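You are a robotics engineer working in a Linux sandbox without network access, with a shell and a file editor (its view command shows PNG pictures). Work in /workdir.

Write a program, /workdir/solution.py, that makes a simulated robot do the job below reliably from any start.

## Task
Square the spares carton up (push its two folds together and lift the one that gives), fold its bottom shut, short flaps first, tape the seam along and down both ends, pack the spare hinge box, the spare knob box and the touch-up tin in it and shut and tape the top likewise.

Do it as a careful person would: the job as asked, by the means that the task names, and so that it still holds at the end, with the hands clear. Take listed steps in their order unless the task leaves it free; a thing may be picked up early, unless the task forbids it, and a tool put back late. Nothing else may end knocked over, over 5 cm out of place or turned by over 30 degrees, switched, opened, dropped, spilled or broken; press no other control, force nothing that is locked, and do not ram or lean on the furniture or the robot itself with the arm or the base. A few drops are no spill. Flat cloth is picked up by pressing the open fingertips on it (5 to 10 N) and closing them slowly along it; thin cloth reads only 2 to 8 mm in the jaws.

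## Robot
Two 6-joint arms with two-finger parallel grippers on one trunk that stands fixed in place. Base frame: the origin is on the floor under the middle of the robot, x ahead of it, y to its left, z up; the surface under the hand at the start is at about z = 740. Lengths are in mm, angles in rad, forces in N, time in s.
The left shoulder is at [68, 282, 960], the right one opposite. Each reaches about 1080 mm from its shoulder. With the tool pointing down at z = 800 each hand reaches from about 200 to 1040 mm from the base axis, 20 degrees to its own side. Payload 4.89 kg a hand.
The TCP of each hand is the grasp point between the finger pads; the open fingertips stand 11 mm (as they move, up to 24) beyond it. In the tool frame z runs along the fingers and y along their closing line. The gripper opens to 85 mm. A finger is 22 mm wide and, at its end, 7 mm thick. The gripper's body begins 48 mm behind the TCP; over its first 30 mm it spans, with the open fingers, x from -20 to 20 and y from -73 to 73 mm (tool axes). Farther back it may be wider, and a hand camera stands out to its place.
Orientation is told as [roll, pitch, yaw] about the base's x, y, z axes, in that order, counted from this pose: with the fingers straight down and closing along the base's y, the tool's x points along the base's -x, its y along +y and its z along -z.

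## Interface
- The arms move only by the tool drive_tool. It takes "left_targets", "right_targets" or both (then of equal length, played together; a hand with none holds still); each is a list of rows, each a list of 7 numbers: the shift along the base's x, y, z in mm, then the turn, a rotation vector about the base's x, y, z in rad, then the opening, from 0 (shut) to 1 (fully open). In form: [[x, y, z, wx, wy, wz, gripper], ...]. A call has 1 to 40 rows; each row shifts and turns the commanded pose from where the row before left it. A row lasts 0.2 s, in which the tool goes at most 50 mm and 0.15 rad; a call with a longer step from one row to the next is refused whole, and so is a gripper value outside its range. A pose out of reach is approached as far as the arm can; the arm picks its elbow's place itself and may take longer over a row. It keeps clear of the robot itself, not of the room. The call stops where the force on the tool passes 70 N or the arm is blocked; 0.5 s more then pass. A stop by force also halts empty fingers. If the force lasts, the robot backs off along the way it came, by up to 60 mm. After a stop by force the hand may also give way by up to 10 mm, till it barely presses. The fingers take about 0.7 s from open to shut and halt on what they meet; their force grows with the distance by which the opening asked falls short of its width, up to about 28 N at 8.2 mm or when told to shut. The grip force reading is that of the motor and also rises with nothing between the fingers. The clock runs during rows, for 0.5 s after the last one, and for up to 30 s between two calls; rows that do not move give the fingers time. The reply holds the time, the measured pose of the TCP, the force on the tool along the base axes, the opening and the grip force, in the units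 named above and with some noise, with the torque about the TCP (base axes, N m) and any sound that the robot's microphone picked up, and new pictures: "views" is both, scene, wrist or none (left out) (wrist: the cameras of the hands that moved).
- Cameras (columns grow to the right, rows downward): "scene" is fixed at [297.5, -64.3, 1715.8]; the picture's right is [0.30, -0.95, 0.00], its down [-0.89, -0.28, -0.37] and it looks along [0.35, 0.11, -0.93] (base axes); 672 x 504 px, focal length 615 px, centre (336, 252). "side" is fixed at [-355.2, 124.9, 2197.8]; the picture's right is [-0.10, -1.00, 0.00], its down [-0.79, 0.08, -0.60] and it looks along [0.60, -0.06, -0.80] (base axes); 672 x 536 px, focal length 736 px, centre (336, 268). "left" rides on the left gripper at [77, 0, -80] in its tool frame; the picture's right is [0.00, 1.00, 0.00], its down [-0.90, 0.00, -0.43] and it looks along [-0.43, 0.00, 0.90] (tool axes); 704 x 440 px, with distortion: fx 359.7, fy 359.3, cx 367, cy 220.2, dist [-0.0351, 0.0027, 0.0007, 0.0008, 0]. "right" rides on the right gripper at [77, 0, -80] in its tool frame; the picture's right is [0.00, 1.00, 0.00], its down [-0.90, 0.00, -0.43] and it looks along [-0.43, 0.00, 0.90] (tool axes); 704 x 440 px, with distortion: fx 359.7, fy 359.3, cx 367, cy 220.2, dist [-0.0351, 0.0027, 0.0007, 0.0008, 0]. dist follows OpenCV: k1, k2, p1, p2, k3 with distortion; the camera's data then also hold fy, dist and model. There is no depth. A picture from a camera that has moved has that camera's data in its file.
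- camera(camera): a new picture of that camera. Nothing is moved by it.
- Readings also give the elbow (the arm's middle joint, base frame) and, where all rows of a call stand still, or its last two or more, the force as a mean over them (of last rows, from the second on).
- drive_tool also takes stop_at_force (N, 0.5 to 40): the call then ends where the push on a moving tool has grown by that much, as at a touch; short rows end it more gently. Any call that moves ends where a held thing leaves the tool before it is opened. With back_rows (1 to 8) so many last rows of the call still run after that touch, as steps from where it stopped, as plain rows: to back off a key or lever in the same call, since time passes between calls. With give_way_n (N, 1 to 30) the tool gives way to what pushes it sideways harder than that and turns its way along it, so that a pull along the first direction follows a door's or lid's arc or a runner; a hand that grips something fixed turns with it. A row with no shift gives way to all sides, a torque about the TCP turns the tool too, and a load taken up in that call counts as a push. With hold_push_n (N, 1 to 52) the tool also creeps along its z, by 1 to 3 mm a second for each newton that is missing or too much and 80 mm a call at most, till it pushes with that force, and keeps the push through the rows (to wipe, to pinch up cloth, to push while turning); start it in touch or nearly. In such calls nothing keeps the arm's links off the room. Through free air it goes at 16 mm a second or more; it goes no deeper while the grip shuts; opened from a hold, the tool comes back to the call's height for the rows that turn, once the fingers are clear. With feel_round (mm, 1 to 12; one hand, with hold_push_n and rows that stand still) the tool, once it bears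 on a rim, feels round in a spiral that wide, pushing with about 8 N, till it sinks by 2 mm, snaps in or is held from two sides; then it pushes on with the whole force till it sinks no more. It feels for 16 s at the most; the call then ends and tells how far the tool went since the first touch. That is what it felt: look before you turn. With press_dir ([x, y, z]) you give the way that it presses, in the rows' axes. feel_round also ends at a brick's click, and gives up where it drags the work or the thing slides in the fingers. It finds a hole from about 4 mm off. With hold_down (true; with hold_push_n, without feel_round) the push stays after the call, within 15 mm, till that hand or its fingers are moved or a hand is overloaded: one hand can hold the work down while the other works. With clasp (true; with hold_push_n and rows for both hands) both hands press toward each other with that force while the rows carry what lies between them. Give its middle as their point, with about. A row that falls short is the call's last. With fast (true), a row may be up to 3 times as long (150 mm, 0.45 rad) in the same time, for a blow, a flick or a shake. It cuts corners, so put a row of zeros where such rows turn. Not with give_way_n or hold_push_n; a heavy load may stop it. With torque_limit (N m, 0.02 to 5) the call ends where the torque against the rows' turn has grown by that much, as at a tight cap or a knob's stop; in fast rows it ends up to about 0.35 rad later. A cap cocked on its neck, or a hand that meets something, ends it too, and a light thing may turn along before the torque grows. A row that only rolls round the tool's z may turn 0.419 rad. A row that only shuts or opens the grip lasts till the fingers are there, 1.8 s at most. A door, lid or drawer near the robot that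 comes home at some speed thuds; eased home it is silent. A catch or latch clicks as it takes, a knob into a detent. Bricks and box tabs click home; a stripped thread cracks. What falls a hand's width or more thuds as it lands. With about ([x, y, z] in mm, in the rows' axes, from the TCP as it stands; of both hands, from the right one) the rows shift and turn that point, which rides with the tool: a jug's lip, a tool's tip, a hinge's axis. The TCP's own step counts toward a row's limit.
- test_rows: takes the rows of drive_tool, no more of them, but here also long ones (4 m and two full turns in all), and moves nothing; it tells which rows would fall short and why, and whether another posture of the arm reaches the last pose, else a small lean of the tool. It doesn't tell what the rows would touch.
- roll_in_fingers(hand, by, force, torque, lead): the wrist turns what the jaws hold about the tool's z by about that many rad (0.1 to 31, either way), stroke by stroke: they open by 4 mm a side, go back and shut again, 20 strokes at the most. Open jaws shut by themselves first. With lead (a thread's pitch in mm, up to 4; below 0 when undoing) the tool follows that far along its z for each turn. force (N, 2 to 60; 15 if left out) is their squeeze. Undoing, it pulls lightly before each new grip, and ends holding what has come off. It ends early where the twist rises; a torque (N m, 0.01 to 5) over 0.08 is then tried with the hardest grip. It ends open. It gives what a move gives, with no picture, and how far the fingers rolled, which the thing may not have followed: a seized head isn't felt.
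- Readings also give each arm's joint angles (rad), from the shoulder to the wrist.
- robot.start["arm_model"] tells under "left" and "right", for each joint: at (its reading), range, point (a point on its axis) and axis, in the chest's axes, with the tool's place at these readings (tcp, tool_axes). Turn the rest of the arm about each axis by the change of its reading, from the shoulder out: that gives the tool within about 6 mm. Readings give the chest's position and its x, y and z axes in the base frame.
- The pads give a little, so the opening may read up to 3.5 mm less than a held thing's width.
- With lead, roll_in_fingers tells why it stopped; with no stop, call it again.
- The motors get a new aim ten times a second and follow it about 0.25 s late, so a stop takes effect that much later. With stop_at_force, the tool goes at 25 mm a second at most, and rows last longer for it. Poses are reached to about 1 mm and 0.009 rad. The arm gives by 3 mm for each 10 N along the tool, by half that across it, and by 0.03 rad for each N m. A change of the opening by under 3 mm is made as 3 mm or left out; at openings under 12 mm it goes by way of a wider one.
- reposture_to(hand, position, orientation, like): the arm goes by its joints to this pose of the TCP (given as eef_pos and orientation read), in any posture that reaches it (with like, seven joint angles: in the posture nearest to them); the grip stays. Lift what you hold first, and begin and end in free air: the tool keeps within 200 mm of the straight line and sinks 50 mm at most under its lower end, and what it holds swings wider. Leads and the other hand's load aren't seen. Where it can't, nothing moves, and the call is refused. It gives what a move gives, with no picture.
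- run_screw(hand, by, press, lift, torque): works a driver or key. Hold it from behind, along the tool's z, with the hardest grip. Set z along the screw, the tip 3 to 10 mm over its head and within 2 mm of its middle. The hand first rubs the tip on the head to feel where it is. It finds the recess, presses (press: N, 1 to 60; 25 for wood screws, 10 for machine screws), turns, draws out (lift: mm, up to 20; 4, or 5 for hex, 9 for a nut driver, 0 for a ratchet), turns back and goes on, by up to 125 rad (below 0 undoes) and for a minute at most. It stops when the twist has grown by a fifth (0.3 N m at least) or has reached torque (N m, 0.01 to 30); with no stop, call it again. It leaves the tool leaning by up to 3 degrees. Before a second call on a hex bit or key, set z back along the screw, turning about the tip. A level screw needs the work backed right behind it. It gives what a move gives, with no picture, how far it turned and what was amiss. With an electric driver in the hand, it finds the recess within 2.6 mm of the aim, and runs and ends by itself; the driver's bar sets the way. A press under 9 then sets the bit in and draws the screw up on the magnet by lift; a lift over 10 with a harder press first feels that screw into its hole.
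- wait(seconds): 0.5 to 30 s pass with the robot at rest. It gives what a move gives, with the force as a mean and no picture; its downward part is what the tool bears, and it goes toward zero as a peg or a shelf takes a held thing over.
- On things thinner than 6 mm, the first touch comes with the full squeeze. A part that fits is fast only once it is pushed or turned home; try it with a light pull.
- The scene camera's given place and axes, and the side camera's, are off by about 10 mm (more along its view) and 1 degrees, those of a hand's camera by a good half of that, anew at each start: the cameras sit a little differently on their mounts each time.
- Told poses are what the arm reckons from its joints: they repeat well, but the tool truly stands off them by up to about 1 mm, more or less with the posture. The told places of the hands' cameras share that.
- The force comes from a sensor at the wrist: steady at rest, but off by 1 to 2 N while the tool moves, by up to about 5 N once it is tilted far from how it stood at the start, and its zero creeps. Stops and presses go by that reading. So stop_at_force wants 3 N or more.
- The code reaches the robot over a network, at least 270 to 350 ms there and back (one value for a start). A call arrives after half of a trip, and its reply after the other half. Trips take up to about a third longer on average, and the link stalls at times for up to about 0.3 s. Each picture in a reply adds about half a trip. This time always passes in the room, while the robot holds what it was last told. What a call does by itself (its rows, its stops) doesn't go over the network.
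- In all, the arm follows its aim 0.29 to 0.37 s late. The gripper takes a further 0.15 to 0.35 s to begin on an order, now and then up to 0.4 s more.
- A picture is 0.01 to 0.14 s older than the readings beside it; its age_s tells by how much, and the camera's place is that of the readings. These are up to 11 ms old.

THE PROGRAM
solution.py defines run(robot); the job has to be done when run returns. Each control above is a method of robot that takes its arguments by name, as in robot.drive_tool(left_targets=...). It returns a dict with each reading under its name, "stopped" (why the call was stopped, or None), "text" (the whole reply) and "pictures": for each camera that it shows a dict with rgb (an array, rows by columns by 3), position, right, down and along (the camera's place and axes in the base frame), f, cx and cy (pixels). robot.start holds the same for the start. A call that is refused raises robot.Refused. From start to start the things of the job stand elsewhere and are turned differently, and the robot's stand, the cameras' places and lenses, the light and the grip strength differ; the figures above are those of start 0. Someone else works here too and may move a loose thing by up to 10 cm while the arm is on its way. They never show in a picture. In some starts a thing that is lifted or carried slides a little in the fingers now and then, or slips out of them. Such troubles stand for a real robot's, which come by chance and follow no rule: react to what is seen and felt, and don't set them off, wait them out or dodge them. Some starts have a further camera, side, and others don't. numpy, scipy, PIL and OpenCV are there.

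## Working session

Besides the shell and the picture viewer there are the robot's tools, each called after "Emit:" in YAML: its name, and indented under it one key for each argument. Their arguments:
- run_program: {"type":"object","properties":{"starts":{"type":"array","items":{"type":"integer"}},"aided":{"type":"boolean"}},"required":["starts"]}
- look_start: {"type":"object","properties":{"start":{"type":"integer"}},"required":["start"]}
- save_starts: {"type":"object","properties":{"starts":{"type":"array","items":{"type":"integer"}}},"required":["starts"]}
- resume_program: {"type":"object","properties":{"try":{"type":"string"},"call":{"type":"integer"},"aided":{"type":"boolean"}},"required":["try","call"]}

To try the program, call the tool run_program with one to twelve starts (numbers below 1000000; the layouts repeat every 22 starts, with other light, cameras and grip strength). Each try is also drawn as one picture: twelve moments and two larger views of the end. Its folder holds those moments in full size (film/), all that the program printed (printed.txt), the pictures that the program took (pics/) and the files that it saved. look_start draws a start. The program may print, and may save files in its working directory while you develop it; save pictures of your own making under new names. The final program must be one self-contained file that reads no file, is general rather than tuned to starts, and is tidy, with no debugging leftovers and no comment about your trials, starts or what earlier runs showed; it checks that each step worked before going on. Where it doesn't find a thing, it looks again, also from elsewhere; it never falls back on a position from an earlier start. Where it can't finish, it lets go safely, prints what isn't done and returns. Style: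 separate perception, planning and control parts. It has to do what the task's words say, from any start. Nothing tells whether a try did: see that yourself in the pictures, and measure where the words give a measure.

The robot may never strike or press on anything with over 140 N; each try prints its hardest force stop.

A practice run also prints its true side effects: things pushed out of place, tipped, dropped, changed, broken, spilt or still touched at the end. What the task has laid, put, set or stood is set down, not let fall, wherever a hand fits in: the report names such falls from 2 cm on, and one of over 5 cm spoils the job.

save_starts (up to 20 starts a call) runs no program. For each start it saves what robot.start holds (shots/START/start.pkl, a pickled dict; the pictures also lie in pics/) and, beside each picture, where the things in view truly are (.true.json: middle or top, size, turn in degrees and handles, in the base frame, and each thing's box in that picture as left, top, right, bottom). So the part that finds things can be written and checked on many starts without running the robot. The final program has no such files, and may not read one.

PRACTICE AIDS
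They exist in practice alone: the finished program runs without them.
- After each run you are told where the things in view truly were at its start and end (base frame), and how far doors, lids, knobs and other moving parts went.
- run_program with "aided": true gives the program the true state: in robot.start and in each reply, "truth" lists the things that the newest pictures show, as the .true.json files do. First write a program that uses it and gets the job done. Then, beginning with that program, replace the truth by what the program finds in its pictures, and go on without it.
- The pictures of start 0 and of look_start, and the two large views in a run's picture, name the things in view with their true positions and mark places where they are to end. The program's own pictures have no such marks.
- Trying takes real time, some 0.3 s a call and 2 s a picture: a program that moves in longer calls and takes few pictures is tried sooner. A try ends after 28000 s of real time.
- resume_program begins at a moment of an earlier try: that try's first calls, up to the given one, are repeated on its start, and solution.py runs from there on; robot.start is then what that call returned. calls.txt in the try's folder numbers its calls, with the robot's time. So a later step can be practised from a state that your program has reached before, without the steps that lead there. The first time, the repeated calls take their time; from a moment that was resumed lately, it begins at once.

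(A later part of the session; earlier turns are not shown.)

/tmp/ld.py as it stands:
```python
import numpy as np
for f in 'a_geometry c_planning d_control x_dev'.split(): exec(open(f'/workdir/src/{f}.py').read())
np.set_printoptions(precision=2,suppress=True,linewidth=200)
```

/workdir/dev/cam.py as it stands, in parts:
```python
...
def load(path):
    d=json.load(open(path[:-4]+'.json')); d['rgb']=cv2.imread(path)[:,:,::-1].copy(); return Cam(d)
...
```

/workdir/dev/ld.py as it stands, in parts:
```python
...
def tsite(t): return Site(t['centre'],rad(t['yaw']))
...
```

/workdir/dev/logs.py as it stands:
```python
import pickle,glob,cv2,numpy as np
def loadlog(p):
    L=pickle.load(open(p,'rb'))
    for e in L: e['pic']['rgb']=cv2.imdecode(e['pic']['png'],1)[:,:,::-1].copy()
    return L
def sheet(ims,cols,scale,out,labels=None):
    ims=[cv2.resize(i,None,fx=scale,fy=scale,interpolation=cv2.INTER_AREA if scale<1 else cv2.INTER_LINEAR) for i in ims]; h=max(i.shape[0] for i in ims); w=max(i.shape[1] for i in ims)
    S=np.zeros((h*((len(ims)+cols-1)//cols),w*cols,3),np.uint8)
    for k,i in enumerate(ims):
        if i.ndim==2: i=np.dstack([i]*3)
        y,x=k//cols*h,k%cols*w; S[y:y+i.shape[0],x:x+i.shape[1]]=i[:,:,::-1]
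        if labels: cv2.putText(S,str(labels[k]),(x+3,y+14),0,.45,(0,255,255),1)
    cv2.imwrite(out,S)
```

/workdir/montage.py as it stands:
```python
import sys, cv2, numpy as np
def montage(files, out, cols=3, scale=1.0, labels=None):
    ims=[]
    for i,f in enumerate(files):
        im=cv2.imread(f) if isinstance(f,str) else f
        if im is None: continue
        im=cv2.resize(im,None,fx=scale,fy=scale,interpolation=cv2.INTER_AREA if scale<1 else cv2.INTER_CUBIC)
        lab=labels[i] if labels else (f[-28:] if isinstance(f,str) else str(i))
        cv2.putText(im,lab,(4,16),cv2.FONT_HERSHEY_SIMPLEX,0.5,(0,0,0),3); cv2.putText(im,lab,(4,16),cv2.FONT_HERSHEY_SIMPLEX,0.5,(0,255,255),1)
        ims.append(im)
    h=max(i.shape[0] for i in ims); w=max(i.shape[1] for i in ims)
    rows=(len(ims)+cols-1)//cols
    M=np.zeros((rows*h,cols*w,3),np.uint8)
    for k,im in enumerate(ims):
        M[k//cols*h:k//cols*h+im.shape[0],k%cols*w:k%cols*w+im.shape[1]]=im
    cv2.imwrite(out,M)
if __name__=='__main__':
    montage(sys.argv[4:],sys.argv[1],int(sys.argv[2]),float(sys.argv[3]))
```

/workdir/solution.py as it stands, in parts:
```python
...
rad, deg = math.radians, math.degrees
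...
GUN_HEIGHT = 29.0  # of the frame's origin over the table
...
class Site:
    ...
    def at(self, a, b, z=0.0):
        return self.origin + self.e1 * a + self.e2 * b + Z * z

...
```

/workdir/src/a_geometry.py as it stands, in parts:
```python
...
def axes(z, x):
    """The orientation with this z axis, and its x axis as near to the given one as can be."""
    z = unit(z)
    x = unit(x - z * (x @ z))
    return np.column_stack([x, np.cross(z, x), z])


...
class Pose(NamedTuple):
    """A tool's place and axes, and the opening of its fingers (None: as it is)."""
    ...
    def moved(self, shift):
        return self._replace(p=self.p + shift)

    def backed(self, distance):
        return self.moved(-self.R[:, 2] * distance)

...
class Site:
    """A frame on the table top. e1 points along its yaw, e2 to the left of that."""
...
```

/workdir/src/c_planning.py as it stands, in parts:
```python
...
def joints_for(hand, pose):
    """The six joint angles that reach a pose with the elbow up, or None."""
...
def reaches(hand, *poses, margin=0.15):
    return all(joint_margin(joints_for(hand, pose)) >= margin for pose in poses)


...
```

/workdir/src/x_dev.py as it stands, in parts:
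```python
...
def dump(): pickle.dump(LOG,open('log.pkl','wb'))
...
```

```bash
cd /workdir && cat src/d_control.py; cat src/x_dev.py; cat dev/ld.py
```

```text
# ======================================================================================
# Control: moving the arms
# ======================================================================================

class Slipped(Trouble):
    """A held thing left the fingers."""


class Arms:
    """Drives the hands through absolute poses and keeps the newest readings."""

    def __init__(self, robot):
        self.robot, self.reply = robot, robot.start
        self.aim = {hand: self.pose(hand) for hand in HANDS}
        self.blocks = []  # what travel keeps clear of
        self.loads = {}  # hand -> spheres round what it holds
        self.heard = ""

    def pose(self, hand):
        R = Rotation.from_euler("xyz", self.reply[hand + "_orientation"]).as_matrix() @ TOOL_DOWN
        return Pose(np.array(self.reply[hand + "_eef_pos"], float), R, min(1.0, max(0.0, self.width(hand) / 85)))

    def width(self, hand):
        return float(self.reply[hand + "_width"])

    def force(self, hand):
        return np.array(self.reply[hand + "_contact_force"], float)

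    def forget_aims(self, hands=HANDS):
        for hand in hands:
            self.aim[hand] = self.pose(hand).opened(self.aim[hand].g)

    def _steps(self, path, step, twist):
        """The path cut into steps that are short enough for one row each."""
        now, steps = {hand: self.aim[hand] for hand in path[0]}, []
        for poses in path:
            shifts = {hand: pose.p - now[hand].p for hand, pose in poses.items()}
            turns = {hand: turn_between(now[hand].R, pose.R) for hand, pose in poses.items()}
            count = max(1, *(math.ceil(np.linalg.norm(v) / step) for v in shifts.values()),
                        *(math.ceil(np.linalg.norm(v) / twist) for v in turns.values()))
            for k in range(1, count + 1):
                steps.append({hand: Pose(now[hand].p + shifts[hand] * k / count,
                                         Rotation.from_rotvec(turns[hand] * k / count).as_matrix() @ now[hand].R,
                                         now[hand].g if pose.g is None else pose.g) for hand, pose in poses.items()})
            now = steps[-1]
        return steps

    def _drive(self, steps, options):
        targets = {}
        for hand in steps[0]:
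            poses = [self.aim[hand]] + [poses[hand] for poses in steps]
            targets[hand + "_targets"] = [
                [round(float(v), 6) for v in (*(b.p - a.p), *turn_between(a.R, b.R), b.g)]
                for a, b in zip(poses, poses[1:])]
        self.reply = self.robot.drive_tool(**targets, **options)
        self.heard += str(self.reply.get("heard") or "")
        self.aim.update(steps[-1])
        return self.reply["stopped"]

    def move(self, path, step=45.0, twist=0.14, settle=0, touch=None):
        """Goes in straight lines through one or more sets of poses {hand: pose}.

        settle adds rows at rest, over which the force is averaged. With touch, the move ends
        where the push has grown by that much; the result tells whether it did.
        """
        steps = self._steps(path if isinstance(path, list) else [path], step, twist)
        steps += [steps[-1]] * settle
        options = {} if touch is None else {"stop_at_force": touch}
        while steps:
            stopped = self._drive(steps[:40], options)
            if not stopped:
                steps = steps[40:]
                continue
            self.forget_aims()
            if "as much as was asked" in stopped:
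                return True
            if "left the tool" not in stopped:
                raise Trouble(stopped)
            if any(f"({hand} hand)" in stopped for hand in self.loads):
                raise Slipped("a held thing left the fingers")
            reached = np.argmin([sum(np.linalg.norm(pose.p - self.aim[hand].p) for hand, pose in poses.items())
                                 for poses in steps[:40]])
            steps = self._steps(steps[reached:], step, twist)
        for hand in HANDS:
            if np.linalg.norm(self.pose(hand).p - self.aim[hand].p) > 25:
                self.forget_aims([hand])
                raise Trouble(f"the {hand} hand fell short")
        return False

    def shift(self, hand, by, **how):
        return self.move({hand: self.aim[hand].moved(by)}, **how)

    def grip(self, hand, g):
        self.move({hand: self.aim[hand].opened(g)}, settle=1)

    def travel(self, goal, also=()):
        """Goes through free air to the poses, round the known blocks and those in also."""
        openings = {hand: max(self.aim[hand].g, goal.get(hand, self.aim[hand]).g or 0.0) for hand in HANDS}
        path = plan_travel(self.aim, goal, openings, [*self.blocks, *also], self.loads)
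        self.move(path, step=30.0 if self.loads else 45.0, settle=2)
        self.forget_aims(goal)

    def rest(self, *hands, also=()):
        self.travel({hand: rest_pose(hand) for hand in hands or HANDS}, also)

    def press_down(self, hand, pose, push):
        """Goes to the pose and on downward until the hand pushes with this force; tells how deep it got."""
        free = self.force(hand)
        self.move({hand: pose}, step=8, settle=2)
        for _ in range(8):
            missing = push - (self.force(hand)[2] - free[2])
            if missing < 1:
                break
            self.shift(hand, -Z * min(0.6 * missing, 3.0), settle=2)
        return pose.p[2] - self.pose(hand).p[2]


# ======================================================================================
# Control: the carton
# ======================================================================================

def carton_block(site, height, margin=0.0):
    half = np.array([LENGTH / 2 + BOARD + margin, HALF_WIDE + margin, 0])
    return Block.on(site, -half, half + Z * height)


def raised(poses, height):
    return {hand: pose.moved(Z * height) for hand, pose in poses.items()}


def pinch_force(arms, site, free):
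    """How hard the hands push toward each other along the carton."""
    return np.mean([sign * (arms.force(hand) - free[hand]) @ site.e1 for hand, sign in ENDS])


def slide_flat(arms, flat, site):
    """Takes the flat carton between the hands by its two folds and slides it to the site."""
    leans = [rad(lean) for lean in range(1, -32, -4)
             if reaches("right", *(fold_poses(flat, 14, height, rad(lean))["right"] for height in (0, 50)), margin=0.3)]
    if not leans:
        raise Trouble("the carton's far fold is out of reach")
    arms.travel(fold_poses(flat, 14, 50, leans[0]))
    if arms.move(fold_poses(flat, 14, 0, leans[0]), step=10, touch=6):
        arms.move(raised(arms.aim, 60))
        raise Trouble("a hand came down on something beside the carton")
    arms.move(fold_poses(flat, -1, 0, leans[0]), step=4, settle=1)
    arms.move([fold_poses(flat.towards(site, k / 8), -1, 0, leans[0]) for k in range(1, 9)], step=15)
    if leans[0] < 0:
        arms.move([fold_poses(site, 6, 0, leans[0]), fold_poses(site, 6)], step=4)
    arms.move(fold_poses(site, 3), settle=3)


def square_up(arms, site):
    """Pushes the folds together and lifts the one that gives, past square so that it stays near it."""
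    free = {hand: arms.force(hand) for hand in HANDS}
    squeeze = 1.0
    arms.move(fold_poses(site, -squeeze), step=2, settle=2)
    for lift in range(2, 16, 2):
        if pinch_force(arms, site, free) < 24:
            squeeze += 1.2
        poses = fold_poses(site, -squeeze)
        arms.move({"left": poses["left"], "right": poses["right"].moved(Z * lift)}, step=1, settle=2)
        trace("squeeze", arms)
    if pinch_force(arms, site, free) < 6:
        arms.move([fold_poses(site, 10, 14), fold_poses(site, 10, 90)], step=15)
        raise Trouble("the folds were not between the hands")
    arms.move([opening_poses(site, 12, 3), opening_poses(site, 20, 1)]
              + [opening_poses(site, angle) for angle in range(30, 101, 10)], step=10)
    trace("100", arms, True)
    left = arms.aim["left"]
    arms.move([{"left": left.moved(-site.e1 * 25 + Z * 8)}, {"left": left.moved(-site.e1 * 100 + Z * 100)}], step=25)
    arms.move([{"right": opening_poses(site, angle)["right"]} for angle in (110, 120, 130)], step=10, touch=12)
    trace("130", arms, True)
    arms.move([{"right": opening_poses(site, angle, ease=np.interp(angle, [50, 130], [6, 0]))["right"]}
               for angle in range(120, 49, -10)], step=15)
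    arms.shift("right", site.e1 * 40 + Z * 60)


def clasp(arms, site, height, swing, gaps=(15.0, 15.0)):
    """Clasps the carton by its end walls; returns how far the hands are told to go into them."""
    arms.travel(clasp_poses(site, height, swing, gaps, 70), [carton_block(site, height * 2 - 60)])
    arms.move(clasp_poses(site, height, swing, gaps), step=25, settle=3)
    free = {hand: arms.force(hand) for hand in HANDS}
    arms.move(clasp_poses(site, height, swing, (6, 6)), step=10)
    for depth in np.arange(2.0, 8.0):
        arms.move(clasp_poses(site, height, swing, (-depth, -depth)), step=3, settle=2)
        if pinch_force(arms, site, free) > 8:
            trace("clasp %g" % depth, arms)
            return depth
    arms.move([clasp_poses(site, height, swing, gaps), clasp_poses(site, height, swing, gaps, 70)], step=15)
    raise Trouble("the carton was not between the hands")


def set_carton_down(arms, site, height, swing, depth):
    arms.move(clasp_poses(site, height + 6, swing, (-depth, -depth)), step=10, settle=2)
    trace("over", arms)
    landed = arms.move(clasp_poses(site, height - 8, swing, (-depth, -depth)), step=2, touch=5)
    height = arms.pose("left").p[2] - clasp_poses(site, 0, swing)["left"].p[2]
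    trace("down %s %.1f" % (landed, height), arms)
    arms.move(clasp_poses(site, height, swing, (15, 15)), step=4)
    arms.move(clasp_poses(site, height, swing, (15, 15), 70), step=25)
    if not landed:
        raise Trouble("the carton did not meet the table where it should")


def quarter_turn(arms, start, site, height_before, height_after, gaps=(15.0, 15.0)):
    """Rolls the carton away from the robot onto its next face, and sets it down at the site."""
    first, last = CLASP_SWING
    depth = clasp(arms, start, height_before, first, gaps)
    path = []
    for angle in np.linspace(0, math.pi / 2, 10):
        clear = height_before * math.cos(angle) + height_after * math.sin(angle) + 14
        path.append(clasp_poses(start.towards(site, angle / (math.pi / 2)), clear, first - angle, (-depth, -depth)))
    arms.move(path, step=18, twist=0.09)
    set_carton_down(arms, site, height_after, last, depth)


def carry_carton(arms, start, site, height):
    """Moves the standing carton to another site, just clear of the table."""
    depth = clasp(arms, start, height, CARRY_SWING)
    arms.move([clasp_poses(start.towards(site, k / 6), height + 8, CARRY_SWING, (-depth, -depth)) for k in range(7)],
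              step=15, twist=0.07)
    set_carton_down(arms, site, height, CARRY_SWING, depth)


def fold_short_flaps(arms, site, middle, overbend):
    """Bends both short flaps in by this many degrees; they spring back by about two fifths of it."""
    standing = carton_block(site, middle + HALF_OPEN)
    arms.travel(raised(short_flap_poses(site, middle, 0, 14), 70), [standing])
    arms.move(short_flap_poses(site, middle, 0, 14), step=25)
    arms.move([short_flap_poses(site, middle, angle) for angle in np.linspace(0, overbend, 11)], step=12, settle=2)
    trace("short", arms, True)
    arms.move([short_flap_poses(site, middle, angle, 3) for angle in np.linspace(overbend, 50, 6)], step=15)
    arms.move(raised(arms.aim, 80))
    trace("short off", arms, True)


def fold_long_flaps(arms, site, middle):
    """Folds both long flaps at once, so that their pushes cancel. The short ones must lie flat by themselves."""
    arms.travel(raised(long_flap_poses(site, middle, 0, 14), 70), [carton_block(site, middle + HALF_OPEN)])
    arms.move(long_flap_poses(site, middle, 0, 14), step=25)
    arms.move([long_flap_poses(site, middle, angle) for angle in range(0, 91, 10)], step=8, settle=2)
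    trace("long", arms, True)
    arms.move([long_flap_poses(site, middle, angle, 2) for angle in (75, 60, 45, 30)], step=15)
    arms.move(raised(arms.aim, 60))
    trace("long off", arms, True)


# ======================================================================================
# Control: the things to pack
# ======================================================================================

def pick_item(arms, item, place):
    grasp = item_grasp_pose(place, item)
    arms.travel({"left": grasp.moved(Z * 70).opened(1.0)})
    arms.move({"left": grasp}, step=20)
    arms.grip("left", (item.width - 5) / 85)
    trace("grip", arms)
    if abs(arms.width("left") - item.width + 1) > 3:
        raise Trouble(f"the {item.name} is not between the fingers")
    arms.loads["left"] = balls((-item.length / 2 + 26, 0, 5), (item.length / 2 - 26, 0, 5), 32, 3)
    arms.shift("left", Z * 70, step=25)


def put_item(arms, item, place, floor, hover, also=()):
    grasp = item_grasp_pose(place, item, floor)
    arms.travel({"left": grasp.moved(Z * hover)}, also)
    arms.move({"left": grasp.moved(Z * 10)}, step=15, settle=2)
    trace("over", arms)
    landed = arms.move({"left": grasp.moved(-Z * 5)}, step=2, touch=3)
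    trace("put %s" % landed, arms)
    del arms.loads["left"]
    arms.grip("left", (item.width + 9) / 85)
    arms.move({"left": grasp.moved(Z * hover)}, step=25)


def pack_item(arms, item, site):
    place, foot = packing_place(site, item)
    grasp = item_grasp_pose(place, item)
    way_in = [grasp.moved(Z * 220 + (site.origin - place.origin) / 2), grasp.moved(Z * 110), grasp.moved(Z * (foot + 10))]
    arms.travel({"left": way_in[0]}, [carton_block(site, HALF_SHUT + HALF_OPEN)])
    hit = arms.move([{"left": pose} for pose in way_in[1:]], step=5, touch=6)
    trace("over %s" % hit, arms)
    landed = arms.move({"left": grasp.moved(Z * (foot - 5))}, step=2, touch=3)
    trace("put %s %.1f" % (landed, arms.pose("left").p[2] - grasp.p[2] - foot), arms)
    del arms.loads["left"]
    arms.grip("left", (item.width + 9) / 85)
    arms.move([{"left": pose} for pose in way_in[::-1]], step=25)


# ======================================================================================
# Control: the tape gun
# ======================================================================================

def pick_gun(arms, gun):
    grasp = gun_grasp_pose(gun)
    arms.travel({"right": grasp.backed(70).opened(0.6)})
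    arms.move({"right": grasp}, step=15)
    arms.grip("right", 0.0)
    trace("gun", arms)
    if abs(arms.width("right") - HANDLE_WIDTH) > 3:
        raise Trouble("the tape gun's handle is not between the fingers")
    arms.loads["right"] = GUN_LOAD
    arms.shift("right", Z * 90, step=20)


def put_gun(arms, gun, also):
    grasp = gun_grasp_pose(gun)
    arms.travel({"right": grasp.moved(Z * 90)}, also)
    arms.move({"right": grasp.moved(Z * 12)}, step=15, settle=2)
    arms.move({"right": grasp.moved(-Z * 4)}, step=2, touch=4)
    trace("gun down", arms)
    del arms.loads["right"]
    arms.grip("right", 0.6)
    arms.move({"right": grasp.backed(70)}, step=20)


def tape_seam(arms, site, middle):
    """Lays one strip from the right end wall over the seam and down the left one, and cuts it."""
    top, end, push = middle + HALF_SHUT, LENGTH / 2 + BOARD, 4.5
    block = carton_block(site, top + 60)
    free = {}
    for tilt in (TILT_LAST, TILT_FIRST):
        arms.travel({"right": taping_pose(site, end + 40, top + 110, tilt)}, [block])
        arms.move({"right": arms.aim["right"]}, settle=3)
        free[tilt] = arms.force("right")
    arms.move({"right": taping_pose(site, end + 40, top - TAPE_LEG, TILT_FIRST)}, step=25)
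    arms.travel({"left": seam_hold_pose(site, middle, 85)}, [block])
    held = arms.press_down("left", seam_hold_pose(site, middle, -6), 17)
    trace("seam held %.1f" % held, arms, True)

    def roll(points, tilt, settle=2):
        arms.move([{"right": taping_pose(site, along, height, tilt)} for along, height in points], step=4, settle=settle)

    def amend(normal, tilt):
        felt = (arms.force("right") - free[tilt]) @ normal
        print("[%.1f" % felt, (arms.force("right") - free[tilt]) @ site.R, (arms.reply.get("heard") or "") + "]", end=" ")
        return float(np.clip((felt - push) * 0.7, -2.5, 2.5))

    along, low = end + ROLLER_RADIUS + 6, top - TAPE_LEG
    roll([(along, low)], TILT_FIRST)
    for _ in range(12):
        change = amend(site.e1, TILT_FIRST)
        if abs(change) < 0.8:
            break
        along += change
        roll([(along, low)], TILT_FIRST)
    trace("wall %.1f" % along, arms, True)
    for height in np.linspace(low, top - 6, 4)[1:]:
        roll([(along, height)], TILT_FIRST)
        along += amend(site.e1, TILT_FIRST)
    bend = ROLLER_RADIUS - 2
    corner = along - bend
    for angle in np.radians([0, 25, 50, 75, 90]):
        roll([(corner + bend * math.cos(angle), top + bend * math.sin(angle))], TILT_FIRST)
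        bend += amend(site.e1 * math.cos(angle) + Z * math.sin(angle), TILT_FIRST) / 2
    height = top + bend
    for place in (115, 100, 80, 60):
        height += amend(Z, TILT_FIRST)
        roll([(place, height)], TILT_FIRST)
    trace("top %.1f" % height, arms, True)
    arms.shift("left", Z * 30, step=10)
    arms.move({"left": side_hold_pose(site, middle, 30)}, step=20, twist=0.1, settle=2)
    trace("left up", arms, True)
    arms.press_down("left", side_hold_pose(site, middle), 14)
    trace("side held", arms, True)
    arms.move([{"right": taping_pose(site, 60 - 60 * k / 10, height, TILT_FIRST + (TILT_LAST - TILT_FIRST) * k / 10)}
               for k in range(1, 11)], twist=0.06, settle=2)
    for place in (-30, -70, -112):
        height += amend(Z, TILT_LAST)
        roll([(place, height)], TILT_LAST)
    bend = ROLLER_RADIUS - 2
    along = -(end + bend)
    roll([(along + bend - bend * math.sin(a), height - bend + bend * math.cos(a)) for a in np.linspace(0, math.pi / 2, 5)]
         + [(along, height - 16)], TILT_LAST)
    trace("edge", arms, True)
    for height in np.linspace(top - 12, low, 5)[1:]:
        along -= amend(-site.e1, TILT_LAST)
        roll([(along, height)], TILT_LAST)
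    trace("leg %.1f" % along, arms, True)
    arms.heard = ""
    for tilt in np.arange(TILT_LAST + 8, 25, 4):
        arms.move({"right": taping_pose(site, along, low, tilt)}, twist=0.04, settle=1)
        if "snap" in arms.heard:
            break
    trace("cut %g %s" % (tilt, arms.heard), arms, True)
    arms.move([{"right": taping_pose(site, along - 25, low + 5, tilt)}, {"right": taping_pose(site, along - 25, top + 40, tilt)}], step=15)
    arms.move({"left": side_hold_pose(site, middle, 30).backed(60)}, step=15)


np.set_printoptions(precision=1,suppress=True,linewidth=200)
TRUTH={}; NCALL=[0]
def note(rep):
    for t in rep.get('truth') or []: TRUTH[t['name']]=t
    return rep.get('truth') or []
SITE=[None]
def state(arms,cam='scene'):
    o=[]; seen={}
    for c in ([cam] if cam!='scene' else ['side','scene']):
        try: r=arms.robot.camera(camera=c)
        except Exception: continue
        for t in note(r): seen[t['name']]=t
        if 'spares carton' in seen: break
    for t in sorted(seen.values(),key=lambda t:t['name']):
        n=t['name'].replace('spares carton','').strip()
        if 'now' in t:
            k=''.join(w[0] for w in n.split())
            if k not in('bw','rw') and abs(t['now'])>1.5: o.append(k+'=%.0f'%t['now'])
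        elif n=='':
            s=SITE[0]; o.append(f"c{s.local(t['centre']) if s else t['centre']} y{t['yaw']-(deg(s.yaw) if s else 0):.0f} t{t['tilt']}")
    return ' '.join(o)
def trace(tag,arms,truth=False):
    L=arms.reply; s=SITE[0]
    f=lambda h:(arms.force(h)@s.R if s else arms.force(h))
    print(tag,'t%.0f'%L['time_s'],*[f"|{h[0]} F{f(h)} e{(arms.pose(h).p-arms.aim[h].p)@(s.R if s else np.eye(3))} w{arms.width(h):.0f}" for h in HANDS], state(arms) if truth else '')
def true_site(name):
    t=TRUTH[name]; return Site(t['centre'],rad(t['yaw']))
def setup(robot,corner=(250,91)):
    arms=Arms(robot); note(robot.start); table=Site(corner,rad(-45)); arms.blocks=furniture(table)+[Block.on(table,(0,0,-30),(1500,1500,25))]
    a,b=choose_sites(table)
    if PIN: a,b=[Site(p[:2],rad(p[2])) for p in PIN]
    return arms,table,a,b
PIN=None
import pickle
LOG=[]
def keep(robot,cam,tag):
    r=robot.camera(camera=cam); p=dict(r['pictures'][cam]); p['png']=cv2.imencode('.png',np.asarray(p.pop('rgb'))[:,:,::-1])[1]
    LOG.append(dict(tag=tag,cam=cam,pic=p,truth=note(r),read={k:v for k,v in r.items() if k not in('pictures','truth','text')})); return r
def dump(): pickle.dump(LOG,open('log.pkl','wb'))
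def first_free(arms,hand,poses):
    for pose in poses:
        if pose_clearance({**arms.aim,hand:pose},arms.blocks)>20: return pose
import numpy as np
for f in 'a_geometry b_perception c_planning d_control x_dev'.split(): exec(compile(open(f'/workdir/src/{f}.py').read(),f,'exec'))
np.set_printoptions(precision=2,suppress=True,linewidth=200)
exec(open('/workdir/dev/logs.py').read())
def ortho(view,site,z,w,h,res):
    i,j=np.meshgrid(np.arange(w)-w/2+.5,np.arange(h)-h/2+.5); P=site.world(np.dstack([i*res,-j*res,np.full(i.shape,z)]))
    return np.nan_to_num(view.sample(view.rgb.astype(np.float32),P)).astype(np.uint8)
def truth_of(L):
    T={}
    for e in L:
        for t in e['truth']: T[t['name']]=t
    return T
def tsite(t): return Site(t['centre'],rad(t['yaw']))
def ttable(T): return Site(Site(T['red tape gun']['centre'],rad(-45)).at(-816,-219),rad(-45))
def err(found,true,period=2*math.pi):
    s,sc=found; d=true.local(s.origin); return '%5.1f %5.1f %5.1f s%.2f'%(d[0],d[1],deg(wrap(s.yaw-true.yaw,period)),sc)
```

```bash
cd /workdir && cat /tmp/m.py; cat dev/logs.py; cat dev/f11.py; cat dev/f9.py; nproc; free -g; ls runs | tail -20; ls shots/3 shots/3/pics; cat dev/corners.py
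```

```text
exec(open('/workdir/dev/ld.py').read()); cal=pickle.load(open('/tmp/cal.pkl','rb')); import time
rng=np.random.default_rng(0)
def off(s,r,a): return s.shifted(*rng.uniform(-r,r,2),rad(rng.uniform(-a,a)))
W=[]
for p in sorted(cal):
    L=loadlog(p); T=truth_of(L); E=cal[p]; V={(e['cam'],e['tag']):View(e['cam'],e['pic'],E.get(e['cam'],np.zeros(6))) for e in L}; t=time.time()
    o=[]
    for item in ITEMS:
        tr=tsite(T[item.name]); o.append(err(locate(V['left',item.name],ITEM_SHAPES[item],off(tr,20,10),40,0 if item.is_round else rad(25)),tr,1e-9 if item.is_round else 7))
    tr=tsite(T['red tape gun'])
    for k in ('gun over','gun near'):
        o.append(err(locate(V['right',k],GUN_SHAPE,off(tr,20,10),60,rad(25)),tr) if ('right',k) in V else ' '*23)
    tr=tsite(T['spares carton']); o.append(err(locate(V['left','flat'],FLAT_SHAPE,off(tr,50,10),120,rad(30)),tr))
    print(p[9:16],' | '.join(o),'%.1fs'%(time.time()-t)); t=time.time()
    v=V['scene','rest']; o=[]; tab,sc=locate(v,TABLE_SHAPE,Site((300,0),rad(-45)),250,rad(12)); o.append(err((tab,sc),ttable(T)))
    for item in ITEMS:
        o.append(err(locate(v,ITEM_SHAPES[item],tab.shifted(220,260),(240,280),0 if item.is_round else math.pi),tsite(T[item.name]),1e-9 if item.is_round else 7))
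    o.append(err(locate(v,GUN_SHAPE,tab.shifted(780,260),(260,260),math.pi),tsite(T['red tape gun'])))
    o.append(err(locate(v,FLAT_SHAPE,tab.shifted(400,200),(220,160),rad(60)),tsite(T['spares carton'])))
    W.append(p[9:16]+' '+' | '.join(o)+' %.1fs'%(time.time()-t))
print('\n'.join(W))
import pickle,glob,cv2,numpy as np
def loadlog(p):
    L=pickle.load(open(p,'rb'))
    for e in L: e['pic']['rgb']=cv2.imdecode(e['pic']['png'],1)[:,:,::-1].copy()
    return L
def sheet(ims,cols,scale,out,labels=None):
    ims=[cv2.resize(i,None,fx=scale,fy=scale,interpolation=cv2.INTER_AREA if scale<1 else cv2.INTER_LINEAR) for i in ims]; h=max(i.shape[0] for i in ims); w=max(i.shape[1] for i in ims)
    S=np.zeros((h*((len(ims)+cols-1)//cols),w*cols,3),np.uint8)
    for k,i in enumerate(ims):
        if i.ndim==2: i=np.dstack([i]*3)
        y,x=k//cols*h,k%cols*w; S[y:y+i.shape[0],x:x+i.shape[1]]=i[:,:,::-1]
        if labels: cv2.putText(S,str(labels[k]),(x+3,y+14),0,.45,(0,255,255),1)
    cv2.imwrite(out,S)
def run(robot):
    note(robot.start); c=np.array(TRUTH['spares carton']['centre'][:2]); corner=min(CORNERS.items(),key=lambda kv:np.linalg.norm(c-kv[0]))[1]
    arms=Arms(robot); table=Site(corner,rad(-45))
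    arms.move({h:arms.aim[h].moved(Z*(1150-arms.aim[h].p[2])) for h in HANDS})
    arms.blocks=furniture(table)+[Block.on(table,(0,0,-30),(1500,1500,25))]
    arms.rest(); keep(robot,'scene','rest')
    try: keep(robot,'side','rest')
    except Exception as e: print('no side')
    for hand in ('right','left'):
        for i,pose in enumerate(survey_poses(hand,table)):
            if first_free(arms,hand,[pose]) is None: print('skip',hand,i); continue
            arms.travel({hand:pose}); keep(robot,hand,'survey%d'%i)
        if hand=='right':
            gun=true_site('red tape gun')
            pose=first_free(arms,'right',overhead_poses('right',gun.at(-30,0,45),260,gun.e1)); arms.travel({'right':pose}); keep(robot,'right','gun over')
            pose=gun_grasp_pose(gun).backed(90).opened(.6)
            if reaches('right',pose,margin=.1): arms.travel({'right':pose}); keep(robot,'right','gun near'); arms.shift('right',Z*100)
            arms.rest('right')
    flat=true_site('spares carton').shifted(85,0)
    arms.travel({'left':first_free(arms,'left',overhead_poses('left',flat.at(0,0,8),440,-flat.e1))}); keep(robot,'left','flat')
    for item in ITEMS:
        p=true_site(item.name)
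        if item.is_round: p=Site(p.origin,table.yaw+math.pi)
        poses=[item_grasp_pose(q,item).moved(Z*80).opened(1.0) for q in (p,p.shifted(0,0,math.pi))]
        pose=max(poses,key=lambda q:pose_clearance({'left':q},arms.blocks[:-1]))
        arms.travel({'left':pose}); keep(robot,'left',item.name)
    dump()
PIN=[(575.3,-36.3,-65),(561.1,-22.1,-37)]
def run(robot):
    arms,table,A,B=setup(robot); C=SITE[0]=B
    blk=[carton_block(B,HALF_SHUT+HALF_OPEN)]
    arms.rest('right',also=blk)
    for i,item in ((2,HINGE_BOX),(0,KNOB_BOX),(1,TIN)):
        arms.blocks+=blk; pick_item(arms,item,parking_place(table,i)); arms.blocks.pop()
        pack_item(arms,item,B)
        r=note(robot.camera(camera='left')); print([(t['name'],B.local(t['centre']),t['tilt']) for t in r if t['name'] in [i.name for i in ITEMS]],state(arms))
    fold_short_flaps(arms,B,HALF_SHUT,168); fold_long_flaps(arms,B,HALF_SHUT)
2
               total        used        free      shared  buff/cache   available
Mem:               3           0           3           0           0           3
Swap:              0           0           0
026_start0
027_start0
028_start0
029_start0
030_start0
031_start0
032_start0
033_start0
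034_start0
035_start0
036_start0
037_start0
038_start10
038_start12
038_start18
038_start3
038_start4
038_start5
038_start8
038_start9
shots/3:
pics
start.pkl

shots/3/pics:
000_left.json
000_left.png
000_left.true.json
000_right.json
000_right.png
000_right.true.json
000_scene.json
000_scene.png
000_scene.true.json
000_side.json
000_side.png
000_side.true.json
CORNERS={(661, -25): (248, 104), (646, -179): (201, -6), (687, -130): (279, 0), (670, -300): (283, -81), (696, -202): (284, -78), (705, -119): (307, -42), (646, -124): (319, 37), (718, -85): (279, 61), (732, -95): (298, 28), (716, -197): (310, -43), (739, -117): (284, -1), (755, -87): (390, 34), (691, -179): (312, 32), (780, -153): (347, -12), (721, -267): (341, -87), (767, -131): (347, 5), (679, -196): (369, -5), (725, -196): (372, -4), (713, -145): (268, -13), (781, -109): (313, 24)}
```

View /workdir/start0/pics/000_scene.png

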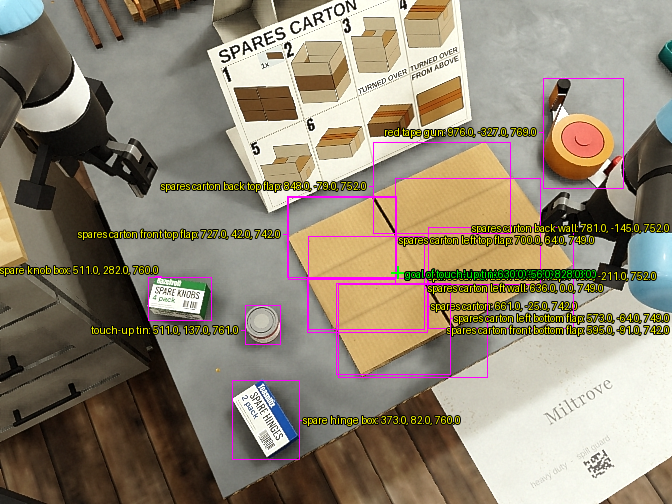

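```bash
cd /workdir && cat > /tmp/s.py <<'E'
exec(open('/workdir/dev/ld.py').read()); cal=pickle.load(open('/tmp/cal.pkl','rb'))
ims=[];lab=[]
for p in sorted(cal):
    L=loadlog(p)
    for e in L:
        if e['tag']=='rest' and e['cam']=='scene': ims.append(e['pic']['rgb']); lab.append(p[9:16])
sheet(ims,4,.6,'v/a.png',lab)
E
python3 /tmp/s.py
```

```text
(no output)
```

View /workdir/v/a.png

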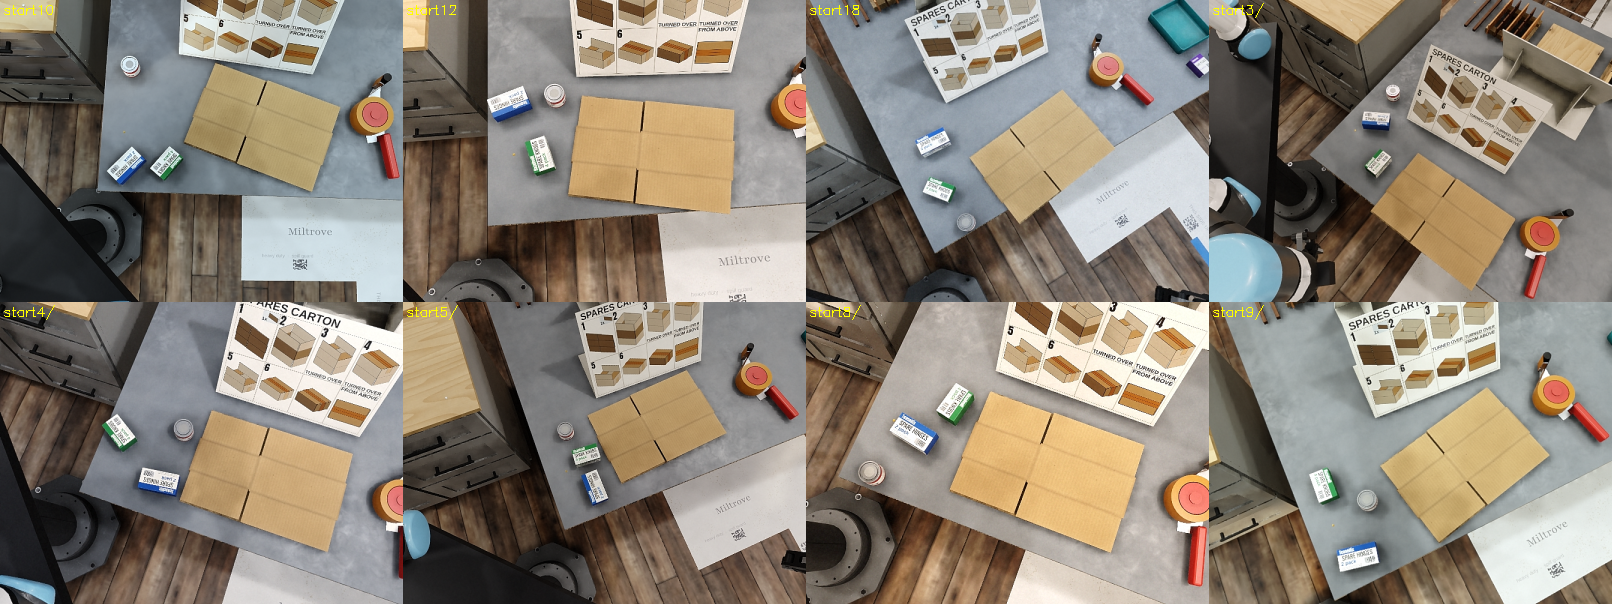

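```bash
cd /workdir && cat > /tmp/g.py <<'E'
exec(open('/workdir/dev/ld.py').read())
import json,pickle,glob
G={}
for k in range(22):
    for s in (k,k+22):
        for f in glob.glob(f'shots/{s}/pics/*.true.json'):
            d=json.load(open(f)); d=d if isinstance(d,list) else d.get('things',d)
            for t in d:
                if t['name']=='red tape gun': G[k]=tsite(t)
pickle.dump({k:(g.origin,g.yaw) for k,g in G.items()},open('/tmp/guns.pkl','wb'))
def pose(g,a,slant,yaw):
    s=Site(g.at(a,-16.5),g.yaw+rad(yaw)); return Pose(s.at(0,0,GUN_HEIGHT),s.R@axes(-Z*math.cos(rad(slant))+X*math.sin(rad(slant)),X))
def ok(p,m=.3): return reaches('right',p,p.backed(70),p.moved(Z*60),margin=m)
for k,g in sorted(G.items()):
    o=[]
    for a,sl in ((-56,48),(-120,48),(-120,60)):
        o.append(next((y for y in range(0,-61,-3) if ok(pose(g,a,sl,y))),None))
    d=next(d for d in range(0,200,5) if ok(pose(Site(g.origin-X*d,g.yaw),-56,48,0)))
    d2=next(d for d in range(0,200,5) if ok(pose(Site(g.origin-X*d,g.yaw-rad(15)),-56,48,0)))
    print(k,g.origin[:2],'%.0f'%deg(g.yaw),o,d,d2)
E
python3 /tmp/g.py; cat gunpos.json | head -c 700
```

```text
0 [ 976. -327.] 55 [0, 0, 0] 0 0
2 [1011. -433.] 55 [0, 0, 0] 0 0
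8 [1047. -397.] 55 [0, 0, 0] 0 0
11 [ 976. -397.] 55 [0, 0, 0] 0 0
{"0": [980.1109348250245, -317.8386758513172, 769.0], "1": [933.5784667067137, -428.68008405624124, 769.0], "2": [1011.4228750063669, -422.23583083718404, 769.0], "3": [1015.6174524602916, -503.1873848224533, 769.0], "4": [1016.4422722719133, -500.6703596869928, 769.0], "5": [1039.8064235778006, -464.2479321771473, 769.0], "6": [1051.5505608609642, -384.57599513804064, 769.0], "7": [1011.7581422272622, -360.6379374373098, 769.0], "8": [1048.8871842477897, -394.74779019744096, 769.0], "9": [1042.8098559359635, -465.7291245404854, 769.0], "10": [1016.6394148689619, -423.55824756241856, 769.0], "12": [1122.3094116169677, -387.6106557534796, 769.0], "13": [1030.7101124371682, -393.46200131921796
```

```bash
cd /workdir && cat > /tmp/g.py <<'E'
exec(open('/workdir/dev/ld.py').read())
import json,pickle,glob
G={int(k):Site(v,rad(55)) for k,v in json.load(open('gunpos.json')).items()}
def pose(g,a,slant,yaw):
    s=Site(g.at(a,-16.5),g.yaw+rad(yaw)); return Pose(s.at(0,0,GUN_HEIGHT),s.R@axes(-Z*math.cos(rad(slant))+X*math.sin(rad(slant)),X))
def ok(p,m=.25): return reaches('right',p,p.backed(70),p.moved(Z*40),margin=m)
for k,g in sorted(G.items()):
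    if g.origin[0]<1040: continue
    o=[]
    for a,sl in ((-56,48),(-120,48),(-120,60)):
        o.append(next((y for y in range(0,-61,-3) if ok(pose(g,a,sl,y))),None))
    d=next(d for d in range(0,200,5) if ok(pose(Site(g.origin-X*d,g.yaw),-56,48,0)))
    d2=next(d for d in range(0,200,5) if ok(pose(Site(g.origin-X*d,g.yaw-rad(15)),-56,48,0)))
    print(k,g.origin[:2],'%.0f'%deg(g.yaw),o,d,d2,joints_for('right',pose(g,-56,48,0)))
E
python3 /tmp/g.py
```

```text
6 [1051.55 -384.58] 55 [0, 0, 0] 0 0 [-0.34  1.36  0.59  2.24  0.77  1.96]
8 [1048.89 -394.75] 55 [0, 0, 0] 0 0 [-0.35  1.36  0.6   2.23  0.77  1.95]
9 [1042.81 -465.73] 55 [0, 0, 0] 0 0 [-0.43  1.38  0.52  2.1   0.75  1.84]
12 [1122.31 -387.61] 55 [-27, -9, -9] 45 5 None
14 [1044.59 -389.61] 55 [0, 0, 0] 0 0 [-0.35  1.34  0.64  2.26  0.77  1.95]
15 [1079.05 -434.52] 55 [-6, 0, 0] 10 0 None
16 [1073.67 -509.36] 55 [-12, -3, -3] 25 0 None
17 [1079.48 -417.08] 55 [-3, 0, 0] 10 0 [-0.37  1.57  0.13  1.97  0.77  1.93]
18 [1101.7  -427.95] 55 [-18, -3, -3] 35 0 None
19 [1104.84 -426.15] 55 [-18, -6, -3] 35 0 None
21 [1044.99 -398.11] 55 [0, 0, 0] 0 0 [-0.36  1.34  0.63  2.24  0.77  1.94]
```

```bash
cd /workdir && cat dev/f8.py; cut -c1-260 runs/035_start0/printed.txt | head -40; echo; cut -c1-420 runs/030_start0/printed.txt | tail -32; tail -3 runs/032_start0/calls.txt | cut -c1-200
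```

```text
PIN=[(575.3,-36.3,-65),(561.1,-22.1,-37)]
def run(robot):
    arms,table,A,B=setup(robot); C=SITE[0]=B.shifted(-.9,-.2); arms.loads['right']=GUN_LOAD; arms.aim['right']=arms.aim['right'].opened(0)
    blk=[carton_block(C,200)]
    arms.shift('right',Z*60); print(arms.heard)
    put_gun(arms,Site((976,-327),rad(55)),blk); print(arms.heard)
    arms.travel({'right':look_pose(C.at(290,-60,300),C.at(130,0,140),-C.e2)},blk)
    r=robot.camera(camera='right'); print([t for t in note(r) if 'tape' in t['name']], state(arms))

gun down t404 |l F[-0.7 -0.5  0.5] e[0. 0. 0.] w71 |r F[ 0.3 -0.6  0. ] e[0. 0. 0.] w23 
snap
[{'name': 'red tape gun', 'centre': [975.0, -325.0, 769.0], 'size': [307.0, 125.0, 58.0], 'yaw': 55.0, 'tilt': 0, 'foot_top_z': [740.0, 798.0], 'handles': [[936.0, -412.0, 769.0]]}] c[ -2.  -85.8 136. ] y1 t90 bbf=90 fbf=90 lbf=91 lw=88 rbf=90

seam held -2.4 t290 |l F[ 3.1 -0.5 18.9] e[0.6 0.3 8.3] w70 |r F[-0.5 -0.2 -2.4] e[ 0.  -0.5  0.6] w23 c[  0.8 -86.2 136. ] y0 t90 bbf=90 fbf=90 lbf=91 lw=88 rbf=90
[0.9 [ 0.9 -0.5  0.5] ] [0.8 [ 0.8 -0.2  0.2] ] [2.0 [ 2.  -0.2  0.5] ] [2.6 [ 2.6 -0.3  0.8] ] [3.5 [ 3.5 -0.2  1. ] ] wall 133.4 t300 |l F[ 1.9 -1.1 19.1] e[0.7 0.6 8.2] w70 |r F[ 2.7 -0.4 -2. ] e[ 0.7 -0.5  0.1] w23 c[  0.8 -86.2 136. ] y0 t90 bbf=90 fbf=90 lbf=91 lw=88 rbf=90
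[2.6 [ 2.6 -0.4 -0.4] ] [4.2 [ 4.2 -0.4 -0.1] ] [3.5 [ 3.5 -0.6  0.3] ] [3.6 [3.6 0.1 1.5] ] [0.6 [ 0.6 -0.1  0.3] ] [3.2 [ 2.8 -0.3  1.8] ] [4.8 [ 3.7 -0.4  4. ] rip] [4.3 [ 2.  -0.3  4.3] ] [4.3 [ 2.  -0.3  4.3] ] [4.2 [ 1.1 -0.7  4.2] ] [5.2 [1.5 0.1 5.2] ] [3.9 [ 1.2 -0.1  3.9] rip] top 198.2 t326 |l F[ 1.8 -0.8 18.8] e[0.6 0.6 8.2] w70 |r F[ 0.7 -0.3  3.1] e[-0.5 -1.6  0.9] w23 c[  0.2 -85.4 136. ] y0 t90 bbf=90
left up t333 |l F[ 0.6 -0.6  0. ] e[-0.6  0.2 -0.2] w13 |r F[-0.2 -0.4 -2.2] e[-0.1  0.2  0.4] w23 c[  0.8 -86.2 136. ] y0 t90 bbf=90 fbf=90 lbf=91 lw=88 rbf=90
side held t340 |l F[-1.8 -0.6 16.4] e[-0.4  0.5  6.7] w13 |r F[-0.1 -0.3 -2.6] e[-0.5 -0.   0.6] w23 c[  0.8 -86.2 136. ] y0 t90 bbf=90 fbf=90 lbf=91 lw=88 rbf=90
[2.1 [ 1.1 -0.   2.1] rip, rip] [2.9 [ 1.1 -0.   2.9] ] [6.4 [1.4 0.  6.4] rip, rip] edge t362 |l F[-1.2 -0.2 16.1] e[-0.3  0.7  6.7] w13 |r F[-0.2 -0.5 -1.6] e[-0.9  0.8  0.8] w23 c[  0.2 -85.4 136. ] y0 t90 bbf=90 fbf=90 lbf=91 lw=88 rbf=90
[-0.5 [0.5 0.4 0.2] ] [1.4 [-1.4  0.1  0.2] ] [3.1 [-3.1  0.1  0.1] ] [3.3 [-3.3 -0.3  0.6] rip] leg -127.0 t371 |l F[-0.4 -0.1 16. ] e[-0.2  0.7  6.7] w13 |r F[-4.8 -0.8 -1.2] e[-2.4  0.4  0.6] w23 c[  0.8 -86.2 136. ] y0 t90 bbf=90 fbf=90 lbf=91 lw=88 rbf=90
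cut -2 snap t374 |l F[ 0.2 -0.1 15.9] e[0.  0.6 6.7] w13 |r F[-6.  -0.9 -1.6] e[-2.1  0.   0.8] w23 c[  0.8 -86.2 136. ] y0 t90 bbf=90 fbf=90 lbf=91 lw=88 rbf=90
gun down t402 |l F[0.6 0.4 1. ] e[0. 0. 0.] w13 |r F[-0.1 -0.4  0. ] e[0. 0. 0.] w23 
['spares carton', 'spare hinge box', 'spares carton inside', 'spare knob box', 'touch-up tin', 'spares carton back bottom flap', 'red tape gun', 'spares carton left bottom flap', 'spares carton back wall', 'spares carton front bottom flap', 'spares carton right bottom flap', 'spares carton left wall', 'spares carton right wall', 'spares carton back top flap', 'earplugs', 'spares carton left top flap']
219 572.4 s drive_tool
220 581.4 s drive_tool
221 585.4 s drive_tool
```

```bash
cd /workdir && cat dev/f7.py; cut -c1-700 runs/034_start0/printed.txt | head -40; echo; cut -c1-700 runs/033_start0/printed.txt | head -20; sed -n '95,105p' runs/030_start0/calls.txt; ls runs/035_start0/pics
```

```text
PIN=[(575.3,-36.3,-65),(561.1,-22.1,-37)]
def run(robot):
    arms,table,A,B=setup(robot); C=SITE[0]=B.shifted(-.9,-.2); arms.loads['right']=GUN_LOAD; arms.aim['right']=arms.aim['right'].opened(0)
    top=190.5; T=70
    def go(a,h,**k): arms.move({'right':taping_pose(C,a,h,T)},step=4,settle=2); print('%.1f %.0f'%(a,h),arms.force('right')@C.R,arms.reply.get('heard') or '',end=' | ')
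    for a,h in [(127.3,188),(126,194),(121,198),(112,198),(95,198),(70,198)]: go(a,h)
    arms.shift('left',Z*60)
    blk=[carton_block(C,200)]
    for k in range(2):
        try:
            arms.travel({'left':look_pose(C.at(250,200,330),C.at(120,0,150),-C.e1*.8+C.e2*.6)},blk)
            break
        except Trouble as e: print(e)
    r=robot.camera(camera='left'); print([t for t in note(r) if 'tape' in t['name']])
    robot.camera(camera='scene'); robot.camera(camera='side'); robot.camera(camera='right')
127.3 188 [ 9.   0.3 -3.6]  | 126.0 194 [-0.2 -0.1  2.1] rip | 121.0 198 [-0.1  0.1 -3.1]  | 112.0 198 [-0.2  0.2 -3.1]  | 95.0 198 [-0.1  0.3 -2.5]  | 70.0 198 [ 0.2 -0.2 -2.6]  | a pose is out of reach
a pose is out of reach
[{'name': 'red tape gun', 'centre': [706.0, -130.0, 1035.0], 'size': [307.0, 125.0, 58.0], 'yaw': 145.0, 'tilt': 90, 'foot_top_z': [872.0, 1199.0], 'handles': [[734.0, -150.0, 1124.0]]}]

137.0 110 [ 0.8 -0.1 -0.2]  | 136.1 110 [ 2.5 -0.2 -0.2]  | 136.1 116 [ 1.1 -0.1 -0.6]  | 136.1 122 [ 0.8 -0.5 -0.5]  | 
136.1 110 [1.1 0.3 0.3]  | 134.6 110 [ 2.7 -0.1  0. ]  | 134.6 116 [ 2.8 -0.2  0. ]  | 134.6 122 [ 2.7  0.6 -1. ]  | 
134.6 110 [ 2.6 -0.3  0.1]  | 133.4 110 [ 3.1 -0.2  0.1]  | 132.7 110 [ 3.3 -0.   0.3]  | 132.2 110 [ 4.6 -0.1  0.6]  | 132.2 116 [ 3.7  0.  -0.8]  | 132.2 122 [ 3.5  0.3 -0.7]  | 
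132.2 110 [ 3.3 -0.3  0.7]  | 130.8 110 [4.  0.3 0. ]  | 130.1 110 [5.  0.3 0.7]  | 130.1 116 [ 4.6 -0.1 -0.6]  | 130.1 122 [ 4.7 -0.2 -0.6]  | 
130.1 110 [4.5 0.  0.5]  | 128.9 110 [ 6.1 -0.3  0.8]  | 128.9 116 [ 4.8 -0.1 -0.9]  | 128.9 122 [ 4.9 -0.2 -1.1]  | 
128.9 110 [6.3 0.1 0.7]  | 128.3 110 [ 6.3 -0.1  0.1]  | 127.8 110 [6.4 0.3 0.4]  | 127.3 110 [7.2 0.3 0.6]  | 127.3 116 [ 5.7 -0.1 -1.1]  | 127.3 122 [ 6.2  0.6 -0.8]  | 
127.3 128 [ 6.5 -0.2 -1.1]  | 127.3 134 [ 6.4  0.2 -1.1]  | 127.3 140 [ 5.8 -0.  -1.5]  | 127.3 146 [ 6.6 -0.4 -0.8] rip | 127.3 152 [ 5.8 -0.2 -1.5]  | 127.3 158 [ 6.   0.2 -1.2] rip | 127.3 164 [ 6.2  0.1 -1.1]  | 127.3 170 [ 6.1 -0.1 -1.1]  | 127.3 176 [ 6.1 -0.1 -1.3] rip | 127.3 182 [ 6.3  0.3 -1.1]  | 
c[ -1.2 -85.2 137. ] y1 t90 bbf=90 fbf=90 lbf=91 lw=88 rbf=90
95 267.9 s drive_tool
96 269.8 s drive_tool
97 273.8 s drive_tool
98 275.6 s drive_tool
99 278.2 s drive_tool
100 283.5 s drive_tool
101 287.3 s drive_tool
102 288.9 s drive_tool
103 290.5 s drive_tool
104 290.8 s camera
105 293.6 s drive_tool
207_right.json
207_right.png
208_side.json
208_side.png
```

```bash
cd /workdir && ls runs/030_start0/pics | tail -5; ls runs/032_start0/film; python3 montage.py v/a.png 2 1 runs/035_start0/pics/207_right.png $(ls runs/030_start0/pics/*side.png | tail -1)
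```

```text
180_side.png
182_side.json
182_side.png
192_scene.json
192_scene.png
00_404s.png
01_426s.png
02_426s.png
03_453s.png
04_477s.png
05_477s.png
06_503s.png
07_503s.png
08_531s.png
09_559s.png
10_559s.png
11_586s.png
```

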